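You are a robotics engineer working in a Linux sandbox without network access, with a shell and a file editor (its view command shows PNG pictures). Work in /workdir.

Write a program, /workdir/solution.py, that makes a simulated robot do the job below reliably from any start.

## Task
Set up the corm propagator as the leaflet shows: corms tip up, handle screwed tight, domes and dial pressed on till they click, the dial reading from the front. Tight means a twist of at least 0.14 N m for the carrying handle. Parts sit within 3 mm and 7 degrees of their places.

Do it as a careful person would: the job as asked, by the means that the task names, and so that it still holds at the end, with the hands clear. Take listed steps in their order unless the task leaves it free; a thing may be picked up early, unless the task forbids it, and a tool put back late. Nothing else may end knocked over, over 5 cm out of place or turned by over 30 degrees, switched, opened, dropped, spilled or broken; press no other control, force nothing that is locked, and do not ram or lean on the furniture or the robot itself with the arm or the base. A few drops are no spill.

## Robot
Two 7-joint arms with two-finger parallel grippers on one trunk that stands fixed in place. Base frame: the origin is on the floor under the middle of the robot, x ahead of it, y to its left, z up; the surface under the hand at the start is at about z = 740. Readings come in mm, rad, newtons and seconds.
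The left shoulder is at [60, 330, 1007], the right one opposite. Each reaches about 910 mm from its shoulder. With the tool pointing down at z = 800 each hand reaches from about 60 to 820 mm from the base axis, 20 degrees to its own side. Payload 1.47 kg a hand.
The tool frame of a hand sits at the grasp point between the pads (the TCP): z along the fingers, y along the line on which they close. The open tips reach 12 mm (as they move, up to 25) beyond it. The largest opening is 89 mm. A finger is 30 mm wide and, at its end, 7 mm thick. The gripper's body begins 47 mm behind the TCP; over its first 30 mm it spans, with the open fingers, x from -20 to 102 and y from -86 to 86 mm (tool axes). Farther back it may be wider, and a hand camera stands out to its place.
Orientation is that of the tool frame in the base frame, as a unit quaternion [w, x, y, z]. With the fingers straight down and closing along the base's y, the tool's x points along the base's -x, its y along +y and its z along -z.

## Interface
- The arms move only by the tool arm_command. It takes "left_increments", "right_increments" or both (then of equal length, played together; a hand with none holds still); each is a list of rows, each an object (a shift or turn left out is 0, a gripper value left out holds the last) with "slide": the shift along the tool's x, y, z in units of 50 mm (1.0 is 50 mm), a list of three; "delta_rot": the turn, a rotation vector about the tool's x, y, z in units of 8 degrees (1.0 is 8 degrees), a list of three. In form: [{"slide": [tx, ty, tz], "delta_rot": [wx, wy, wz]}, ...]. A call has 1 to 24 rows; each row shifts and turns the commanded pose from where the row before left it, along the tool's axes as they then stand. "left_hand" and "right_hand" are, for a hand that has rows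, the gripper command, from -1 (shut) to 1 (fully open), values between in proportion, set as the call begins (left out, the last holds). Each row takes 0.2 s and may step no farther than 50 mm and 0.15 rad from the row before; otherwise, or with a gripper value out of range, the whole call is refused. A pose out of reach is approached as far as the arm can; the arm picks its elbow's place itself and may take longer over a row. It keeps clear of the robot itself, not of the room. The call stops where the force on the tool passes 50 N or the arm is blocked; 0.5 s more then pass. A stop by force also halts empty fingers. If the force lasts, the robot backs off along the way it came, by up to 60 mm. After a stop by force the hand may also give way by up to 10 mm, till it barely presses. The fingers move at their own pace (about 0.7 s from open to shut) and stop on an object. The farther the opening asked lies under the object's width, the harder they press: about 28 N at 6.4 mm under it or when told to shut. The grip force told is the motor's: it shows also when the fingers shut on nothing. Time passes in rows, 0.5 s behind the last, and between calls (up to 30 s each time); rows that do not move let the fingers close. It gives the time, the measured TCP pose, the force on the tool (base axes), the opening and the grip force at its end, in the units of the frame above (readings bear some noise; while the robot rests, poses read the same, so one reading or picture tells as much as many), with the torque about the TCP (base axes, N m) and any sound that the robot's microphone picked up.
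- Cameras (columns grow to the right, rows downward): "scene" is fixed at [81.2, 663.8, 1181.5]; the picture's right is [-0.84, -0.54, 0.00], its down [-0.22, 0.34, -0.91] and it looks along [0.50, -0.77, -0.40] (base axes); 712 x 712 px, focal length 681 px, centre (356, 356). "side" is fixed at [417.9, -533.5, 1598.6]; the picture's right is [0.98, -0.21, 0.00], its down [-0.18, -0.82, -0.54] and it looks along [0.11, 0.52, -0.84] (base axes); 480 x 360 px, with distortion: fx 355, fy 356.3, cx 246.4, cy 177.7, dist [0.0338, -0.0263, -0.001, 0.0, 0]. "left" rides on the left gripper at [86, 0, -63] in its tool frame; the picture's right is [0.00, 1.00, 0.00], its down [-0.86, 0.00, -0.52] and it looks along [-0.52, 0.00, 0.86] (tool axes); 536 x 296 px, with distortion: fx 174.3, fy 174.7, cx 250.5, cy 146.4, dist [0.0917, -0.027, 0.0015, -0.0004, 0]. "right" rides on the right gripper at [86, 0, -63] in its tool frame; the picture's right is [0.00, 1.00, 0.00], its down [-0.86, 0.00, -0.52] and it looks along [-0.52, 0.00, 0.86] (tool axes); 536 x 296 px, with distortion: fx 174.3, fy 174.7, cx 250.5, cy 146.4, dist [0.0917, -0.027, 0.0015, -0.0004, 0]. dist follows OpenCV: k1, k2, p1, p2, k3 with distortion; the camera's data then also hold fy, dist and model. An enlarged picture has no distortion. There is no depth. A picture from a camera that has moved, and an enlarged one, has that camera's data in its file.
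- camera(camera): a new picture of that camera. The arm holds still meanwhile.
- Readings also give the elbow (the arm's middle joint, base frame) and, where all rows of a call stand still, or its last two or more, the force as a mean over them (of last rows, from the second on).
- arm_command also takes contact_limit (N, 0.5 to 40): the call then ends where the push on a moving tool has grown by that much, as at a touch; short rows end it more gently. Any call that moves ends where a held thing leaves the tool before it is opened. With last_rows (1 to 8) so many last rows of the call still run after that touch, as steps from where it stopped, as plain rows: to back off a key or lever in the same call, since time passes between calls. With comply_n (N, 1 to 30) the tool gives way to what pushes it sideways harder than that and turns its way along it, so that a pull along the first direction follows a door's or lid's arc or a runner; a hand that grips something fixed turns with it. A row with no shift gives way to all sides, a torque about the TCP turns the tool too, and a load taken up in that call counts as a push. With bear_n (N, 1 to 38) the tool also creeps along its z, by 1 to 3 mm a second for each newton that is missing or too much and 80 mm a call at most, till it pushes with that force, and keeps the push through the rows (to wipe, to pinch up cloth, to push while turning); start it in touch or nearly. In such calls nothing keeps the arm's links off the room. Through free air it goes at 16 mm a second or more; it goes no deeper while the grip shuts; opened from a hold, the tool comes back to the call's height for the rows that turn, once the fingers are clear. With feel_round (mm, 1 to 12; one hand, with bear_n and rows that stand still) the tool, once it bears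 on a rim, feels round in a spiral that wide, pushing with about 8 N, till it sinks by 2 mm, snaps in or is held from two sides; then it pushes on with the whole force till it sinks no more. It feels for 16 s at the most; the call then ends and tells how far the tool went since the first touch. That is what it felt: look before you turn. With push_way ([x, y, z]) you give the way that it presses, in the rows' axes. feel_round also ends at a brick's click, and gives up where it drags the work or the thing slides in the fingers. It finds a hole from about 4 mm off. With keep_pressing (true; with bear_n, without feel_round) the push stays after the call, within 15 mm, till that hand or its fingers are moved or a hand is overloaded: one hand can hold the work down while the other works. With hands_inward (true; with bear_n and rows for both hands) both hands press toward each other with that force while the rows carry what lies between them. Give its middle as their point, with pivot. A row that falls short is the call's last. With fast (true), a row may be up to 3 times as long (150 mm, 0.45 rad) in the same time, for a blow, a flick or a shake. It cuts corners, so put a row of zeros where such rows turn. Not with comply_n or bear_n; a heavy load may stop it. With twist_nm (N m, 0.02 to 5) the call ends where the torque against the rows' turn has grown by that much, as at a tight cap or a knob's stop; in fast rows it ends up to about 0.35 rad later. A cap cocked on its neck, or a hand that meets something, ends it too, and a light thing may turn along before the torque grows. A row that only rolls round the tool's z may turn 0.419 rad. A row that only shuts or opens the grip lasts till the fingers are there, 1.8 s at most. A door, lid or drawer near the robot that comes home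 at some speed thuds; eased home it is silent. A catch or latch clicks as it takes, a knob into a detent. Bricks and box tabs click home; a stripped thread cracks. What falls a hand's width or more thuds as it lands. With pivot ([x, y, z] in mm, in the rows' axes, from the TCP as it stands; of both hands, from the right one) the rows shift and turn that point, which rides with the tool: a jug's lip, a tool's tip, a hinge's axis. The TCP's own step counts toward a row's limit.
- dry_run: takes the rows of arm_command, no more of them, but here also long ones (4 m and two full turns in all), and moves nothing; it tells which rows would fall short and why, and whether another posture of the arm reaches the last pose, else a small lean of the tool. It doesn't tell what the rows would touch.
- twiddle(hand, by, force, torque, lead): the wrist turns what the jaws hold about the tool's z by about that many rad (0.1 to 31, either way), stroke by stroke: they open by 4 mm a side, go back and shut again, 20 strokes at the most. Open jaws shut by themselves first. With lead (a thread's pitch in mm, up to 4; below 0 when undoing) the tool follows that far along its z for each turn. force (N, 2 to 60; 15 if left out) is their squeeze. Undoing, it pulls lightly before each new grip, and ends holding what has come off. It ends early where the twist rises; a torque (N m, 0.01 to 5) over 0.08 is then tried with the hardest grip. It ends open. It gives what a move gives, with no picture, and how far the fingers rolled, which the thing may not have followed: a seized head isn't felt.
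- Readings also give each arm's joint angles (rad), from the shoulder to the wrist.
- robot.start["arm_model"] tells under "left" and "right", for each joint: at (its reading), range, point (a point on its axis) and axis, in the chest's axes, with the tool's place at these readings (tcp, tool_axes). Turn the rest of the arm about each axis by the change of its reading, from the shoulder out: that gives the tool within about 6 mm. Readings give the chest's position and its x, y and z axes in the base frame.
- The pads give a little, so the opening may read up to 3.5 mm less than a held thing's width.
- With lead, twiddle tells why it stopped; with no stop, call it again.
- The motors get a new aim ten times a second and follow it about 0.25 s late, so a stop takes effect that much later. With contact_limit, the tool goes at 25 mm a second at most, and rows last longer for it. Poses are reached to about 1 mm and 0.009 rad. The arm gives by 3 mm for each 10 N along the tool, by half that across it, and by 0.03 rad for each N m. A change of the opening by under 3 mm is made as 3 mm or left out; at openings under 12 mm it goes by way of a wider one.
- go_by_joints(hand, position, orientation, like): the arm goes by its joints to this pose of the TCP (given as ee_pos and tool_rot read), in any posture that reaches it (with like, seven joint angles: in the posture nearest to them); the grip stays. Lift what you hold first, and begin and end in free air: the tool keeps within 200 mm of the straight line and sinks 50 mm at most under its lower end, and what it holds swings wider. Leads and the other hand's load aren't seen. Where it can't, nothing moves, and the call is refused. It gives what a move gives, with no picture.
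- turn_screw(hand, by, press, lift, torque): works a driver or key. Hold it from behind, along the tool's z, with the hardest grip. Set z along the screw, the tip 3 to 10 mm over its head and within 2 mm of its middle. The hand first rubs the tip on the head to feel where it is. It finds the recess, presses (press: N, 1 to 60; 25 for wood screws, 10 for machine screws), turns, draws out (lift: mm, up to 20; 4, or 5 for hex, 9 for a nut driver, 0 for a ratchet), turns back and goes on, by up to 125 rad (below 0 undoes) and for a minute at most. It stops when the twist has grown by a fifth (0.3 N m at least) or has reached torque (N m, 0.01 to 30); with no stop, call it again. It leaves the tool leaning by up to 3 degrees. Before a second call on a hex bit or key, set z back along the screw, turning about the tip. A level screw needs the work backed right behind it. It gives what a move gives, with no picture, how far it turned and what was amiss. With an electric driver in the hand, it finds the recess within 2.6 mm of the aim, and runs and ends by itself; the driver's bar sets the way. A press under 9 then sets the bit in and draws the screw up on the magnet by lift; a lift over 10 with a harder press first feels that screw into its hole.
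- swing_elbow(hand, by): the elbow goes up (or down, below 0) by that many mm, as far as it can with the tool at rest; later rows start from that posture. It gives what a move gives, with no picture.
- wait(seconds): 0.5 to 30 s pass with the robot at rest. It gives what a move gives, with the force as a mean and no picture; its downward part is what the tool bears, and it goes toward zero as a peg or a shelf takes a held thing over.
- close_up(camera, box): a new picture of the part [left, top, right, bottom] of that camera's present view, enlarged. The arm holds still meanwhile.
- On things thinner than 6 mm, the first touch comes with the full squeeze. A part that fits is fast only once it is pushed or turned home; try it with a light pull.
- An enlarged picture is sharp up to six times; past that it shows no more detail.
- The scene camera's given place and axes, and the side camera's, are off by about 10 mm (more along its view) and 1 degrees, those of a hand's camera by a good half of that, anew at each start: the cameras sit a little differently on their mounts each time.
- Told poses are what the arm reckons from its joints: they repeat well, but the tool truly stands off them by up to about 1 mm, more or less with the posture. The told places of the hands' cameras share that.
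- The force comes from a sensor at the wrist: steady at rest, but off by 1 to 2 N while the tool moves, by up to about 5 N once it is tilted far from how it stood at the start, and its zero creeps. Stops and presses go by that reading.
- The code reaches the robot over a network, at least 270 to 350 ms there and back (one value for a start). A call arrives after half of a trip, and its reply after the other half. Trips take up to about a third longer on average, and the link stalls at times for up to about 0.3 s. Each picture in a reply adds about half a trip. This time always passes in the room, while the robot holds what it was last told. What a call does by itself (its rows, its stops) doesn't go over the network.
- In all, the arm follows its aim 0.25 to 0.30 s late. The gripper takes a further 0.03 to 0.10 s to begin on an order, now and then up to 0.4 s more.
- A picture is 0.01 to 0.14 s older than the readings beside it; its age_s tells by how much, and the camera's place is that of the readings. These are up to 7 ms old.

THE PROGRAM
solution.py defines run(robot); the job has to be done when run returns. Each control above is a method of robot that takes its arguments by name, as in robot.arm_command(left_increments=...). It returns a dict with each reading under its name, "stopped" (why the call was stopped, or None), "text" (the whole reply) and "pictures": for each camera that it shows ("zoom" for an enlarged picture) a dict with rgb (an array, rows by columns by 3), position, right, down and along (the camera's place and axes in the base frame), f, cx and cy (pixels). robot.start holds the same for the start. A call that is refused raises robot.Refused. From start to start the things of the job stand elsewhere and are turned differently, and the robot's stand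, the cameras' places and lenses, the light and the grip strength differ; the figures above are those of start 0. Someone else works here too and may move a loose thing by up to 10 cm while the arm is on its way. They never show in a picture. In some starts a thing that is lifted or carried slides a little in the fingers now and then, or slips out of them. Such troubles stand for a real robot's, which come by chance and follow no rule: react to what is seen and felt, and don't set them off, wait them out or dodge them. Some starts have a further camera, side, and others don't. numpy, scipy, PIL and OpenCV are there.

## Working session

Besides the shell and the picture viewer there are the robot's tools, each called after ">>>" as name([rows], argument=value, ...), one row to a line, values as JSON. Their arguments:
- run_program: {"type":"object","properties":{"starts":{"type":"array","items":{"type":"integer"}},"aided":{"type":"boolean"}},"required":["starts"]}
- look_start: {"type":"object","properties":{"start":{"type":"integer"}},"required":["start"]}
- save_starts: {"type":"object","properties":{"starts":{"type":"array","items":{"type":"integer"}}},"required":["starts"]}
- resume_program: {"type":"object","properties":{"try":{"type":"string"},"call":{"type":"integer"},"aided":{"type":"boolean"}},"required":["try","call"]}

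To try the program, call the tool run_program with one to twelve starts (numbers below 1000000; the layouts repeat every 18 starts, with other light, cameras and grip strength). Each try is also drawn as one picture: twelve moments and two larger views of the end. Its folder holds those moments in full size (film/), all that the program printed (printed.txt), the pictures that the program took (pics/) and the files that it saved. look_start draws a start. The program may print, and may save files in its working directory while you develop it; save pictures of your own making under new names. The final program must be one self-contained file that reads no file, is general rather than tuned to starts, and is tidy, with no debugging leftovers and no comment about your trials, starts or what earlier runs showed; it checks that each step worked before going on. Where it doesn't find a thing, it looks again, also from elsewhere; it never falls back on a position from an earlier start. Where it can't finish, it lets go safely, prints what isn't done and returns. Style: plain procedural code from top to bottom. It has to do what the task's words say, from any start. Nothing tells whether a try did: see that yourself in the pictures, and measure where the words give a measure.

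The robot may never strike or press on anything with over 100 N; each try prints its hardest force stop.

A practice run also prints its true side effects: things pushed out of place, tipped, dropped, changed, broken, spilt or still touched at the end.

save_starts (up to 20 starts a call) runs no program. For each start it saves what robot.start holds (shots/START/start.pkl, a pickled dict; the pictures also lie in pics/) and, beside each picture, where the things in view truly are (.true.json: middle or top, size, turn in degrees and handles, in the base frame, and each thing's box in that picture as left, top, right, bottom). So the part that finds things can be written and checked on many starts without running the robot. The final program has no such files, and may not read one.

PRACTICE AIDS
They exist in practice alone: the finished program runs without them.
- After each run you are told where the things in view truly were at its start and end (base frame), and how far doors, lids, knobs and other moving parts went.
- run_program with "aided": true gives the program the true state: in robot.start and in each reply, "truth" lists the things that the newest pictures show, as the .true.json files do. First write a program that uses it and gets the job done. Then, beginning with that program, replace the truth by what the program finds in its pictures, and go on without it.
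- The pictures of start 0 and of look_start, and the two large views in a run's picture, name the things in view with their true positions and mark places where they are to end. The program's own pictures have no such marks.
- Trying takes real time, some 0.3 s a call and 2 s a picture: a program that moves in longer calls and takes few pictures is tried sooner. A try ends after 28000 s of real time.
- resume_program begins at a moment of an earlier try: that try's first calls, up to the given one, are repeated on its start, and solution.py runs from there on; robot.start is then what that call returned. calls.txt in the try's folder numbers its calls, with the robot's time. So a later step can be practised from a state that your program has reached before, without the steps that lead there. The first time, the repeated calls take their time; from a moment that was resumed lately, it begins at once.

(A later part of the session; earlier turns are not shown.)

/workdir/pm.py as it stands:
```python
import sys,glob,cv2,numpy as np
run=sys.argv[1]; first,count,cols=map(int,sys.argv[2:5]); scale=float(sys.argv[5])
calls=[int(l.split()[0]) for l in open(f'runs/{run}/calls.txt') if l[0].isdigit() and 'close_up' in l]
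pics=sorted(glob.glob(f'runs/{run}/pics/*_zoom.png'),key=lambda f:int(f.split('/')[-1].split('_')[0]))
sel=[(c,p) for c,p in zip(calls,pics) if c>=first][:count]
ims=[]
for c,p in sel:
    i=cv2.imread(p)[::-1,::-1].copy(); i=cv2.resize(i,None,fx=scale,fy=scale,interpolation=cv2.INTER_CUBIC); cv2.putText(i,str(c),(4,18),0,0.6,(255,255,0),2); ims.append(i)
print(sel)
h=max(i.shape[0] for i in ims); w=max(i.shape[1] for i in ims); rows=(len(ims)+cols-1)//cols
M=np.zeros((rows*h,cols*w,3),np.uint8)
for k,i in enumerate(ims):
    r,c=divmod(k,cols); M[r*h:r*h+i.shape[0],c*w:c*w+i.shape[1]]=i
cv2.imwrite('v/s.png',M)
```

View /workdir/v/s1.png

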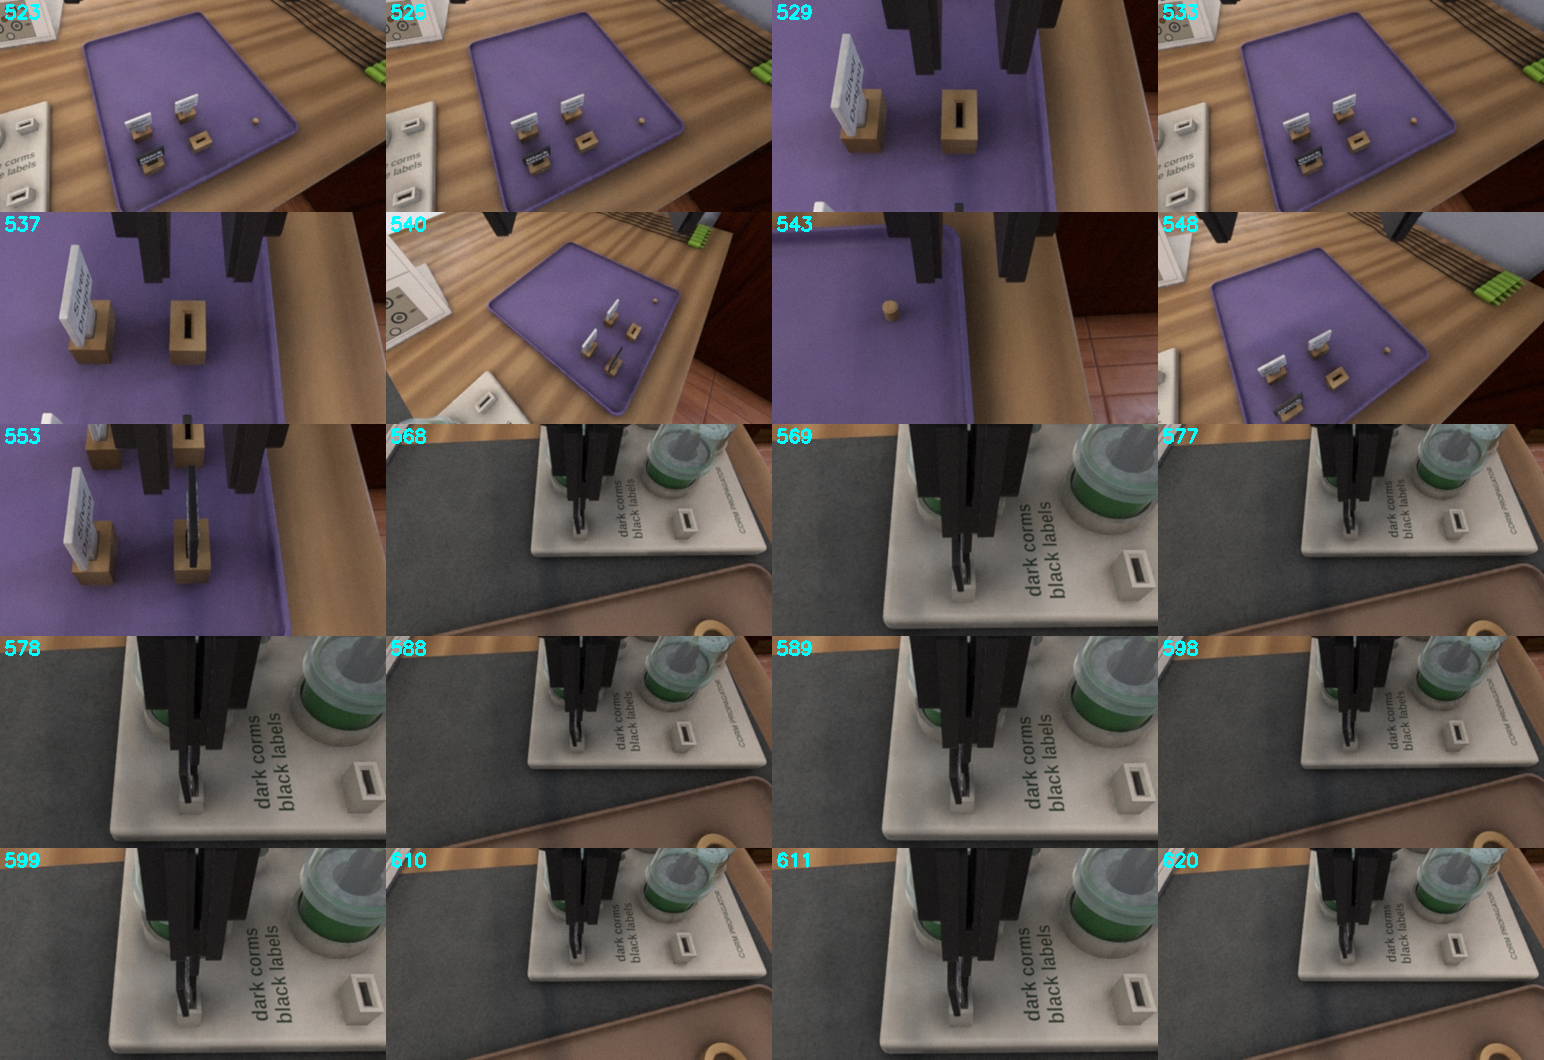

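View /workdir/v/s2.png

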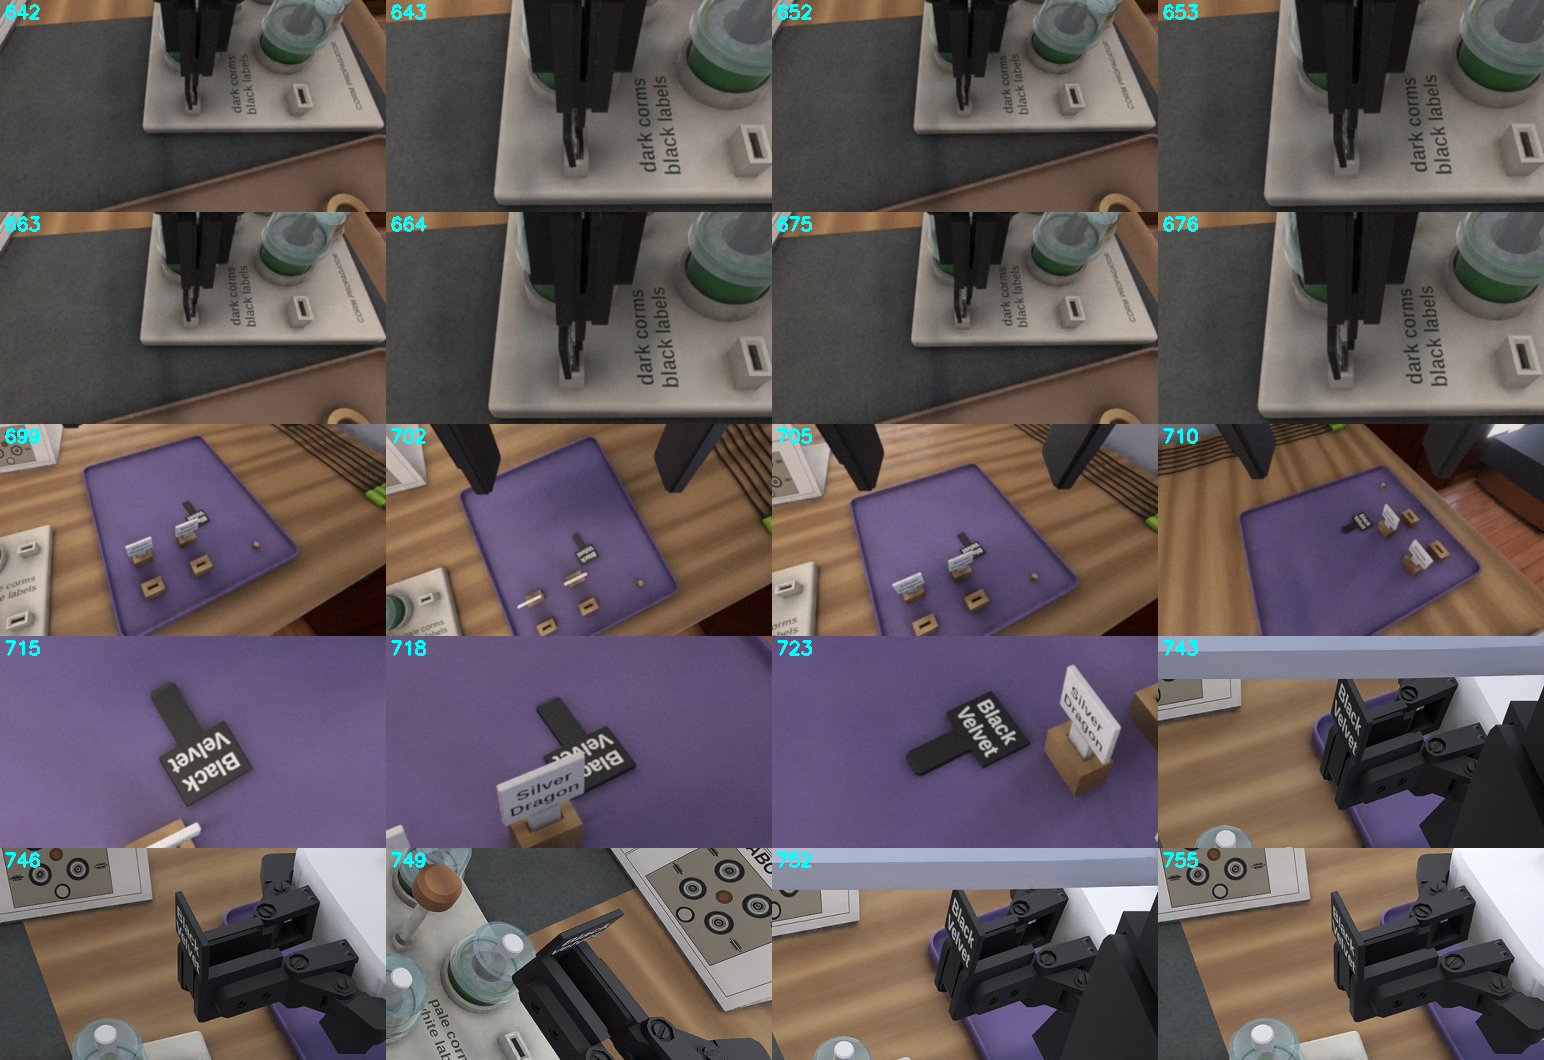

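```bash
cd /workdir && cat p7_parts.py
```

```text
# ---------------------------------------------------------------- taking and fitting a part
# How high over its seat a part's foot meets the mouth of the seat, and under what height it is surely inside.
MOUTHS = {"handle": (12, 8.5), "dial": (6, 3.5), "cup": (11, 5.5), "corm": (9, 6), "dome": (6, 3.5), "label": (16, 8)}
CLICKING = ("dial", "dome")
# Where to try a seat, one after the other: along the pads and across them. The first tries allow for a slide
# in the fingers that the picture shows, the later ones go by the grip as it was taken.
TRIES_BY_SIGHT = [(0, 0), (0, 0), (1.2, 0), (-1.2, 0), (0, 1), (0, -1)]
TRIES_BY_GRIP = [(0, 0), (2.5, 0), (-2.5, 0), (4, 0), (-4, 0)]


def extent(part, margin):
    """Points round a part, to aim a picture by."""
    return ball(middle_of(part), max(height_of(part["kind"]), 45) + margin)


def holding(hand):
    return "held" in ARMS[hand] and not lost(hand)


def turn_between(part, goal):
    """The turn that a keyed part needs to stand like the goal."""
    angle = yaw_of(goal["R"]) - yaw_of(part["R"])
    return {"dial": wrap(angle), "label": wrap(2 * angle) / 2}.get(part["kind"], 0)


def see_part(hand, part, others):
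    """A loose part as a close look shows it, or None if it isn't there."""
    view, flat = look(hand, extent(part, 35)), part["kind"] == "label"
    guesses = [dict(part, p=part["p"] + shift, R=part["R"] @ turn(angle))
               for shift in np.r_[disc(0, 4, 4), [(0, 0, 0)]] for angle in ((0, -18, 18) if flat else (0,))]
    spread = (3, 3, 0.1, 0, 0, 8 * flat)
    for stand in (STANDS.get(part["kind"], []), []):
        fits = [fit(dict(guess, parts=stand), [view], spread, (4, 2.5, 1.5, 0.8), others) for guess in guesses]
        seen = dict(fit(max(fits, key=lambda one: one["match"]), [view], spread, (1.5, 0.8, 0.8), others), parts=[])
        score = search(view, part["name"], seen["p"], (0, 0), 2, [seen["R"]], 1)[0]["score"]
        show("hover", view, [dict(seen, parts=stand)], others); print("hover", part["name"], "%.2f" % score, fmt(seen), "moved", (seen["p"] - part["p"]).round(1), true(seen))  #dbg
        if seen["match"] > 0.62 + 0.13 * flat and score > 0.6 * LEAST_SCORE[part["kind"]]:
            return read_dial(view, seen) if part["kind"] == "dial" else seen
    return None


def grasp(hand, part, p, width, spare=0):
    """Goes down to p, or till it touches within 'spare' of it, and tells whether the fingers shut on the part."""
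    arm, opening = ARMS[hand], ARMS[hand]["gap"]
    settle(hand, p + 32 * UP)
    unladen = arm["force"][2]
    if move(hand, p, step=3 if spare else 4, contact_limit=4)["stopped"]:
        st(hand, "bumped %.1f" % (arm["p"][2] - p[2]))  #dbg
        if arm["p"][2] - p[2] > 1.4 * spare:
            rise(hand, 40)
            return False
        move(hand, arm["p"] + 0.4 * UP)
    move(hand, gap=0)
    st(hand, "shut")  #dbg
    if abs(arm["gap"] - width) > min(max(2.5, width / 10), width / 2):
        move(hand, gap=opening)
        rise(hand, 40, step=10)
        return False
    arm["held"] = dict(relative(arm, part), opening=opening, unladen=unladen)
    arm["held"]["p"][1] *= abs(arm["held"]["p"][1]) > 3
    return True


def let_go(hand):
    move(hand, gap=ARMS[hand].pop("held")["opening"])
    rise(hand, 40, step=10)


def lift(hand):
    """Draws the held part up and tells whether it came free. If the weight of its holder is felt, it is set back."""
    arm, start = ARMS[hand], ARMS[hand]["aim"]
    most = {"label": 1.2, "handle": 2.0}.get(arm["held"]["kind"], 1.5)
    for by in (8, 22):
        rise(hand, by, step=6)
        st(hand, "lift %s load %.2f" % (arm["held"]["kind"], arm["held"]["unladen"] - arm["force"][2]))  #dbg
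        if arm["held"]["unladen"] - arm["force"][2] > most:
            move(hand, start, step=2, contact_limit=5)
            st(hand, "STUCK")  #dbg
            let_go(hand)
            return False
    return True


def pick(hand, part, yaw, tilt):
    """Takes up a loose part, if a close look finds it where it was seen."""
    arm, kind = ARMS[hand], part["kind"]
    others = [other for other in loose() + seated() if other is not part]
    use(hand)
    if not travel(hand, grip_point(part, yaw, tilt) + 40 * UP, yaw, tilt, GRIPS[kind][2]):
        return False
    seen = see_part(hand, part, others)
    if not seen:
        return False
    yaw = arm["yaw"] + turn_between(part, seen)
    p = grip_point(seen, yaw, tilt)
    move(hand, p + 32 * UP, yaw)
    if not grasp(hand, seen, p, GRIPS[kind][1]) or not lift(hand):
        return False
    if kind == "label":
        arm["held"]["R"] = arm["R"].T @ turn(np.degrees(np.arctan2(-arm["R"][0, 1], arm["R"][1, 1])))
    STATE["loose"] = {tray: [other for other in parts if other is not part] for tray, parts in STATE["loose"].items()}
    STATE["stands"] += [placed(seen, stand) for stand in STANDS.get(kind, [])]
    return True


def upright_tilt(hand):
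    """The hand's tilt at which the held part stands upright."""
    axis = ARMS[hand]["held"]["R"][:, 2]
    return np.degrees(np.arctan2(-axis[0], -axis[2]))


def carry(hand, p, yaw, tilt):
    """Brings the held part's foot to p, and tells whether it got there."""
    return holding(hand) and travel(hand, p - orient(yaw, tilt) @ ARMS[hand]["held"]["p"], yaw, tilt)


def lower(hand, goal, height, limit):
    """Lowers the held part to that height over the goal, or till it meets something. Tells its height then."""
    arm = ARMS[hand]
    move(hand, arm["aim"] + (goal["p"][2] + height - carried(hand)["p"][2]) * UP, step=1.3, contact_limit=limit)
    st(hand, "lower %s" % (carried(hand)["p"] - goal["p"]).round(1))  #dbg
    return carried(hand)["p"][2] - goal["p"][2]


def lay_on_tray(hand):
    """Lowers the held part onto the clearest spot of a tray; one that hangs head down is laid on its side."""
    arm, things = ARMS[hand], columns()
    points, top = hand_points(arm["held"]["opening"], arm["held"]), -arm["held"]["R"][2, 2]
    tilt = upright_tilt(hand) if top > 0.8 else -65 * (top < -0.6)
    lowest = (points @ orient(0, tilt)[2]).min()
    poses = [(to_world(tray, (x, y, 16 - lowest)), yaw) for tray in STATE["trays"].values()
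             for x in range(-90, 91, 30) for y in range(-75, 76, 30) for yaw in range(0, 360, 45)]
    merits = [min(clearance(points, p, orient(yaw, tilt), things), 25) - strain(hand, p, yaw, tilt) for p, yaw in poses]
    p, yaw = poses[np.argmax(merits + RANDOM.uniform(0, 3, len(poses)))]
    print("put down", p.round(), yaw, tilt, max(merits))  #dbg
    if travel(hand, p + 10 * UP, yaw, tilt):
        move(hand, p - 25 * UP, step=2, contact_limit=3)
        st(hand, "put down")  #dbg


def put_down(hand):
    if holding(hand):
        lay_on_tray(hand)
    let_go(hand)


def see_held(hand, view, trust):
    """Notes where the held part is, if the picture shows that it has slid or turned between the pads.
    The less trust there is in the grip, the more readily the picture is believed."""
    arm, part = ARMS[hand], carried(hand)
    pads = to_world(arm, (tip_z(arm["gap"]) - 8) * UP)

    def merit(one):
        return one["match"] - 0.008 * trust * np.linalg.norm(one["p"] - part["p"])

    def best(guesses, spread):
        fits = [fit(guess, [view], spread, (3, 2, 1.2, 0.8), seated(), arm["R"], pads) for guess in guesses]
        return max(fits, key=merit)

    slides = [dict(part, p=part["p"] + slide * arm["R"][:, 2]) for slide in (0, -3, 3, -6, 6, 9)]
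    found = best(slides, (0.5, 0.5, 3, 1, 1, 0))
    if found["match"] < 0.8:
        E, edges, guesses = visible_edges(view, part, []), evidence(view, view["f"] / 130)[0], []
        shifts = 1.5 * (np.indices((17, 1, 13)).reshape(3, -1).T - (8, 0, 4)) @ arm["R"].T + pads
        for lean in range(-21, 22, 3):
            R = Rot.from_rotvec(lean * arm["R"][:, 1], degrees=True).as_matrix()
            score = edge_score(view, edges, shifts[:, None] + (E[:, :3] - pads) @ R.T, E[:, 3:6] @ R.T)
            guesses.append(dict(part, p=shifts[score.argmax()] + R @ (part["p"] - pads), R=R @ part["R"]))
        turned = best(guesses, (2, 0.5, 2, 2, 3, 0))
        print("   wide", fmt(turned), ((turned["p"] - part["p"]) @ arm["R"]).round(1), "narrow %.2f" % found["match"])  #dbg
        found = turned if merit(turned) > merit(found) + 0.04 * trust else found
    slid = found["match"] > 0.6 + 0.1 * trust and found["count"] > 20 and np.linalg.norm(found["p"] - part["p"]) > 1.8
    print("carried", fmt(found), "SLID" * int(slid), ((found["p"] - part["p"]) @ arm["R"]).round(1), true(part))  #dbg
    if slid:
        arm["held"] = relative(arm, found)


def see_seat(hand, view, seat):
    """Where the seat is now, by a close look from over it."""
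    goal = placed(STATE["base"], seat)
    cups = [cup for cup in seated() if cup["kind"] == "cup" and np.linalg.norm((cup["p"] - goal["p"])[:2]) < 10]
    holder = cups[0] if cups else dict(STATE["base"], parts=[])
    others = [other for other in seated() if not cups or np.linalg.norm((other["p"] - holder["p"])) > 1]
    others += [carried(hand)] + [STATE["base"]] * len(cups)
    near = fit(holder, [view], (1, 1, 0.2, 0, 0, 0), (2, 1.2, 0.8), others)
    print("near", fmt(near), "off", (near["p"] - holder["p"]).round(1), true(near)); show("seat", view, [carried(hand), near])  #dbg
    goal["p"] += (near["p"] - holder["p"]) * (near["match"] > 0.5)
    goal["p"][2] = TABLE + seat["p"][2]
    return goal


def screw_in(hand, goal):
    """Starts the handle on its thread, with a new grip if it sits askew."""
    arm = ARMS[hand]
    if abs(arm["held"]["p"][0]) > 1.5 or abs(upright_tilt(hand)) > 2:
        on_stud = dict(goal, p=np.r_[goal["p"][:2], carried(hand)["p"][2]])
        move(hand, arm["p"], gap=GRIPS["handle"][2])
        move(hand, grip_point(on_stud, 0, 0), tilt=0, step=4)
        move(hand, gap=0)
        st(hand, "regrip")  #dbg
        arm["held"].update(relative(arm, on_stud))
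    move(hand, yaw=arm["yaw"] - 300, bear_n=4, twist_nm=0.1)
    st(hand, "rolled %s" % (carried(hand)["p"] - goal["p"]).round(1))  #dbg


def tighten(hand):
    for _ in range(4):
        reply = note(STATE["robot"].twiddle(hand=hand, by=12, force=15, torque=0.22, lead=1.5))
        take_aim_from_reading(hand)
        st(hand, "twiddle")  #dbg
        if reply["stopped"]:
            return "rose to the torque" in reply["stopped"]
    return False


def push_home(hand, goal):
    """Lowers the held part into its seat and tells whether it went home."""
    kind = goal["kind"]
    mouth, inside = MOUTHS[kind]
    if not settle(hand, goal["p"] + (mouth + 5) * UP, ARMS[hand]["held"]["p"], contact_limit=4):
        return False
    height = lower(hand, goal, -7, 3)
    if height > 1.5 and kind != "handle":
        height = lower(hand, goal, -7, 7)
    if height > inside or not holding(hand):
        return False
    if kind == "handle":
        screw_in(hand, goal)
    if kind in CLICKING and "snap" not in STATE["reply"]["text"]:
        lower(hand, goal, -14, 26)
        return "snap" in STATE["reply"]["text"]
    return True


def hover_over(hand, seat, height, yaw, tilt):
    """Carries the held part to that height over its seat, and after the base if that has moved."""
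    for _ in range(3):
        spot = to_world(STATE["base"], seat["p"])
        if not carry(hand, spot + height * UP, yaw, tilt):
            return False
        if see_base(hand, spot):
            return True
        find_base(hand)
    return False


def insert(hand, seat, yaw):
    """Carries the held part to its seat and fits it there; where it meets the rim, it lifts and tries anew."""
    arm, kind = ARMS[hand], seat["kind"]
    gripped, planned_tilt = arm["held"], upright_tilt(hand)
    height, tilt = 45 if kind == "dome" else MOUTHS[kind][0] + 15, planned_tilt
    for count, (along, across) in enumerate(TRIES_BY_SIGHT + TRIES_BY_GRIP):
        if not hover_over(hand, seat, height, yaw, tilt):
            return False
        view = look(hand, np.r_[extent(carried(hand), 12), ball(to_world(STATE["base"], seat["p"]), 55)])
        arm["held"] = gripped
        if count < len(TRIES_BY_SIGHT) and kind != "corm":  # too little of a corm shows between the fingers
            see_held(hand, view, 0.3 if count else 1)
        goal = see_seat(hand, view, seat)
        goal["p"] += turn(arm["yaw"]) @ (along, across, 0)
        yaw, tilt = arm["yaw"] + turn_between(carried(hand), goal), upright_tilt(hand)
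        if comfort(hand, goal, yaw, tilt, hand_points(gripped["opening"]), columns(goal["p"])) < -50:
            tilt = planned_tilt
        if not carry(hand, goal["p"] + height * UP, yaw, tilt):
            return False
        home = push_home(hand, goal)
        move(hand, arm["p"])
        if home:
            return True
        print("RETRY", seat["name"], along, across)  #dbg
        rise(hand, goal["p"][2] + height - carried(hand)["p"][2], step=5)
    return False


def stands_straight(part, goal):
    return lean_of(part["R"]) < 6 and abs(turn_between(part, goal)) < 6


def is_sunk(part, seat):
    """Whether a part that was seen from several sides stands straight and right down in its seat."""
    goal = placed(STATE["base"], seat)
    beside, over = np.linalg.norm((part["p"] - goal["p"])[:2]), part["p"][2] - TABLE - seat["p"][2]
    return stands_straight(part, goal) and beside < 5 and abs(over) < 2.5


def in_seat(hand, seat):
    """Looks whether a part sits as it should. A label has some play in its slot."""
    goal, flat = placed(STATE["base"], seat), seat["kind"] == "label"
    view, others = look(hand, extent(goal, 25)), seated() + [STATE["base"]]
    leans = Rot.from_euler("xy", [(0, 0)] + [(3.5 * i, 3 * j) for i, j in CORNERS] * flat, degrees=True).as_matrix()
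    part = max((fit(dict(goal, R=goal["R"] @ lean), [view], (2, 2, 1, 2, 2, 2 * flat), (3, 2, 1.2, 0.8), others)
                for lean in leans), key=lambda one: one["match"])
    part = read_dial(view, part) if seat["kind"] == "dial" else part
    show("done", view, [part], others); print("DONE", seat["name"], fmt(part), "off", (part["p"] - goal["p"]).round(1), "twist %.1f" % turn_between(part, goal), stands_straight(part, goal) and np.linalg.norm(middle_of(part) - middle_of(goal)) < 2.8, true(part))  #dbg
    off = np.linalg.norm(middle_of(part) - middle_of(goal))
    return part["match"] > (0.78 if flat else 0.5) and stands_straight(part, goal) and off < 2.8
```

```bash
cd /workdir && python3 pm.py 058_start1011 477 9 3 0.95 > /dev/null; awk '$1>=489 && $1<=530' runs/058_start1011/calls.txt | awk '{printf "%s:%s:%s  ", $1,$2,$4} END{print ""}'; grep -n -A12 "^def lost" p3_move.py p4_plan.py p5_look.py; cat p5_look.py
```

```text
489:1050.2:close_up  490:1052.5:arm_command  491:1054.8:go_by_joints  492:1056.2:arm_command  493:1056.5:close_up  494:1059.5:go_by_joints  495:1060.9:arm_command  496:1063.4:arm_command  497:1063.7:close_up  498:1067.1:arm_command  499:1068.5:arm_command  500:1070.0:arm_command  501:1072.8:arm_command  502:1074.6:arm_command  503:1076.3:arm_command  504:1078.4:arm_command  505:1080.7:arm_command  506:1086.3:arm_command  507:1088.4:arm_command  508:1091.7:arm_command  509:1092.0:close_up  510:1093.4:close_up  511:1095.5:arm_command  512:1097.2:arm_command  513:1098.6:arm_command  514:1102.4:arm_command  515:1104.6:arm_command  516:1106.0:arm_command  517:1108.3:arm_command  518:1109.8:arm_command  519:1111.8:arm_command  520:1113.9:arm_command  521:1116.8:go_by_joints  522:1118.2:arm_command  523:1118.6:close_up  524:1121.0:arm_command  525:1121.3:close_up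  526:1124.3:go_by_joints  527:1125.8:arm_command  528:1128.3:arm_command  529:1128.6:close_up  530:1134.4:arm_command  
p3_move.py:59:def lost(hand):
p3_move.py-60-    """Whether a part that was held has left the fingers."""
p3_move.py-61-    return "held" in ARMS[hand] and ARMS[hand]["gap"] < 1.5
p3_move.py-62-
p3_move.py-63-
p3_move.py-64-def follow(hand, poses, gap=None, step=45.0, **options):
p3_move.py-65-    """Leads the hand in straight lines through poses (x, y, z, yaw, tilt)."""
p3_move.py-66-    arm = ARMS[hand]
p3_move.py-67-    way = [np.r_[arm["aim"], arm["yaw"], arm["tilt"]]]
p3_move.py-68-    for pose in poses:
p3_move.py-69-        change = pose - way[-1]
p3_move.py-70-        count = np.ceil(max(1, np.linalg.norm(change[:3]) / step, np.linalg.norm(change[3:]) / 7.5))
p3_move.py-71-        way += list(np.linspace(way[-1], pose, int(count) + 1)[1:])


# ---------------------------------------------------------------- looking round
KIT = {"brown tray": {"cup": 4, "dark corm": 2, "pale corm": 2},
       "purple tray": {"dial": 1, "handle": 1, "dome": 4, "white label": 2, "black label": 2}}
NEAR_HAND = {"brown tray": "left", "purple tray": "right"}
LEAST_SCORE = {"cup": 0.45, "dial": 0.55, "handle": 0.4, "dome": 0.48, "corm": 0.27, "label": 0.2}
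# Turn of the hand, and how far it stands back and up, for a first look and for further ones.
VIEWPOINTS = [(20, 110, 255), (50, 110, 255), (25, 60, 215), (80, 100, 290)]


def look_from(hand, target, aside, back, height, tilt=12):
    yaw = heading(hand, target) + SIDE[hand] * aside
    p = within_reach(hand, target + turn(yaw) @ (-back, 0, height), orient(yaw, tilt), 625)
    travel(hand, p, yaw, tilt, None if "held" in ARMS[hand] else OPEN)


def match_fingers(hand, picture):
    """Shifts the camera's mount till the fingers are where the picture shows them; tells if they match."""
    arm, origin = ARMS[hand], dict(picture["hands"][0], p=np.zeros(3), R=np.eye(3))
    view, E = dict(picture, **arm["mount"]), outline(origin, None)[::2]
    shifts = 2.0 * (np.indices((17, 17, 33)).reshape(3, -1).T - (8, 8, 16)) @ view["R"].T
    score = edge_score(view, evidence(view, view["f"] / 100)[0], shifts[:, None] + E[:, :3], E[:, 3:6])
    fingers = max((fit(dict(origin, p=shift), [view], (8, 8, 8, 0, 0, 0.7), (4, 2.5, 1.5, 0.8))
                   for shift in shifts[np.argsort(-score)[:10]]), key=lambda f: f["match"])
    if fingers["match"] > 0.8:
        arm["mount"] = {"p": to_local(fingers, view["p"]), "R": fingers["R"].T @ view["R"]}
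    show("fingers", dict(picture, **arm["mount"]), [dict(origin, match=fingers["match"])]); print(hand, "mount", arm["mount"]["p"].round(2), "%.2f" % fingers["match"])  #dbg
    return fingers["match"] > 0.8


def fit_base(base, view, spread, reaches):
    """Fits the base together with the parts that sit on it."""
    held = [carried(hand) for hand in ARMS if ARMS[hand].get("held")]
    base = fit(dict(base, parts=STATE["seated"]), [view], spread, reaches, held)
    return dict(base, R=turn(yaw_of(base["R"])))


def spot_base(view, middle, half):
    """The base, if the picture shows it within 'half' of 'middle'."""
    found = search(view, "base", np.r_[middle[:2], TABLE], (half, half), 6, [turn(a) for a in range(0, 360, 5)], 3)
    fits = [fit_base(base, view, (10, 10, 3, 0, 0, 5), (7, 4, 2.5, 1.5)) for base in found]
    base = max(fits, key=lambda b: b["match"] * b["score"])
    show("spot", view, [base]); print("spot", [(round(float(b["score"]), 2), round(b["match"], 2)) for b in fits], fmt(base))  #dbg
    return base if base["match"] > (0.55 if base["score"] > 0.25 else 0.75) else None


def calibrate(hand):
    """Finds out how the hand's camera sits: its place from the fingers, its lean from the level base."""
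    arm, middle = ARMS[hand], np.array([640, 30, TABLE])
    for aside, _, _ in VIEWPOINTS:
        pictures = []
        for back, height in ((260, 300), (150, 290)):
            look_from(hand, middle, aside, back, height, 0)
            pictures.append(look(hand, to_world(arm, ball(0, 105))))
        fingers = dict(pictures[0], rgb=np.max([view["rgb"] for view in pictures], 0))
        if not match_fingers(hand, fingers):
            continue
        base = spot_base(look(hand, ball(middle, 500)), middle, 220)
        if not base:
            continue
        look_from(hand, base["p"], aside, 50, 190, 5)
        view = look(hand, to_world(base, rectangle((0, -15, 25), 115, 90)[:, :3]))
        for reaches in ((7, 4, 2.5, 1.5, 1), (3, 1.5, 1), (1.5, 1)):
            base = fit(base, [view], (10, 10, 10, 1, 1, 3), reaches)
            level = Rot.align_vectors([UP], [base["R"][:, 2]])[0].as_matrix()
            arm["mount"]["R"] = arm["R"].T @ level @ view["R"]
            match_fingers(hand, fingers)
            before, view = view, hand_view(hand, view)
            base = dict(base, p=to_world(view, to_local(before, base["p"])), R=view["R"] @ before["R"].T @ base["R"])
        show("cal", view, [base]); print("cal", fmt(base))  #dbg
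        if base["match"] > 0.7:
            uv = project(view, to_world(base, disc(PLATE, 78, 60)))
            white = np.median([sample(view["rgb"][..., k], uv[in_picture(view, uv)]) for k in range(3)], 1)
            arm["white"] = white / white.mean()
            STATE["base"] = dict(base, R=turn(yaw_of(base["R"])))
            return
    raise RuntimeError("the base wasn't found, or the %s camera couldn't be set by it" % hand)


def find_tray(name):
    hand = NEAR_HAND[name]
    middle = np.array([STATE["base"]["p"][0] - 30, STATE["base"]["p"][1] + 290 * SIDE[hand], TABLE])
    for aside, _, _ in VIEWPOINTS:
        look_from(hand, middle, aside, 130, 310, 0)
        view = look(hand, ball(middle, 600))
        tray = search(view, name, middle, (160, 140), 6, [turn(a) for a in range(-24, 25, 4)], 1)[0]
        tray = fit(tray, [view], (10, 10, 0, 0, 0, 5), (8, 5, 3, 2))
        show("tray", view, [tray]); print(name, fmt(tray), tray["score"], table_edge(view, tray))  #dbg
        if tray["score"] > 0.5 and tray["match"] > 0.6:
            STATE["trays"][name], STATE["edge"] = tray, min(STATE["edge"], table_edge(view, tray))
            STATE["leaflet"] = max(tray["p"][0] for tray in STATE["trays"].values()) + TRAY[0] + 25
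            return
    raise RuntimeError("the %s wasn't found" % name)


def left_to_seat(tray_name):
    return {name: count - sum(part["name"] == name for part in STATE["seated"]) for name, count in KIT[tray_name].items()}


def survey(tray_name, viewpoint):
    """Looks over a tray and notes the loose parts that stand there."""
    hand, tray = NEAR_HAND[tray_name], STATE["trays"][tray_name]
    use(hand)
    look_from(hand, tray["p"], *viewpoint)
    half = np.add(TRAY, -10 if viewpoint == VIEWPOINTS[0] else 60)
    view = look(hand, to_world(tray, [(i * half[0], j * half[1], z) for i, j in CORNERS for z in (0, 50)]))
    wanted, guesses, found = left_to_seat(tray_name), [], []
    for name in filter(wanted.get, wanted):
        turns = [turn(a - 90) for a in ((-20, 0, 20) if "label" in name else (0,))]
        guesses += search(view, name, tray["p"] + 4 * UP, half + 5, 3, turns, wanted[name] + 3)
    for part in sorted(guesses, key=lambda guess: -guess["score"]):
        if not wanted[part["name"]] or part["score"] < LEAST_SCORE[part["kind"]]:
            continue
        sight = part["p"] + 15 * UP + np.arange(-150, 150, 4)[:, None] * unit(part["p"] + 15 * UP - view["p"])
        part = fit(part, [view], (4, 4, 0, 0, 0, 10 * (part["kind"] == "label")), (3, 2, 1.5))
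        if part["match"] > 0.4 and all(distance(other, sight).min() > 1 for other in found + seated()):
            found.append(read_dial(view, part) if part["kind"] == "dial" else part)
            wanted[part["name"]] -= 1
    show("survey", view, found)  #dbg
    print("    missing", {k: v for k, v in wanted.items() if v}) if any(wanted.values()) else 0  #dbg
    print("    weak", [(p["name"], p["p"].round().tolist(), round(float(p["score"]), 2)) for p in found if p["score"] < 1.2 * LEAST_SCORE[p["kind"]]]) if any(p["score"] < 1.2 * LEAST_SCORE[p["kind"]] for p in found) else 0  #dbg
    for part in STATE["loose"].get(tray_name, []):
        if wanted[part["name"]] and all(np.linalg.norm(part["p"] - other["p"]) > 15 for other in found):
            found.append(dict(part, unseen=True))
    STATE["loose"][tray_name] = found


def find_base(hand):
    """Looks for the base again, round where it was last seen."""
    use(hand)
    for aside, _, _ in VIEWPOINTS:
        look_from(hand, STATE["base"]["p"], aside, 60, 260, 5)
        view = look(hand, ball(STATE["base"]["p"], 380))
        base = fit_base(STATE["base"], view, (10, 10, 0.5, 0, 0, 5), (7, 4, 2.5, 1.5))
        show("refind", view, [base]); print("refind", fmt(base))  #dbg
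        base = base if base["match"] > 0.62 else spot_base(view, STATE["base"]["p"], 130)
        if base:
            STATE["base"] = base
            return
    raise RuntimeError("the base wasn't found again")
```

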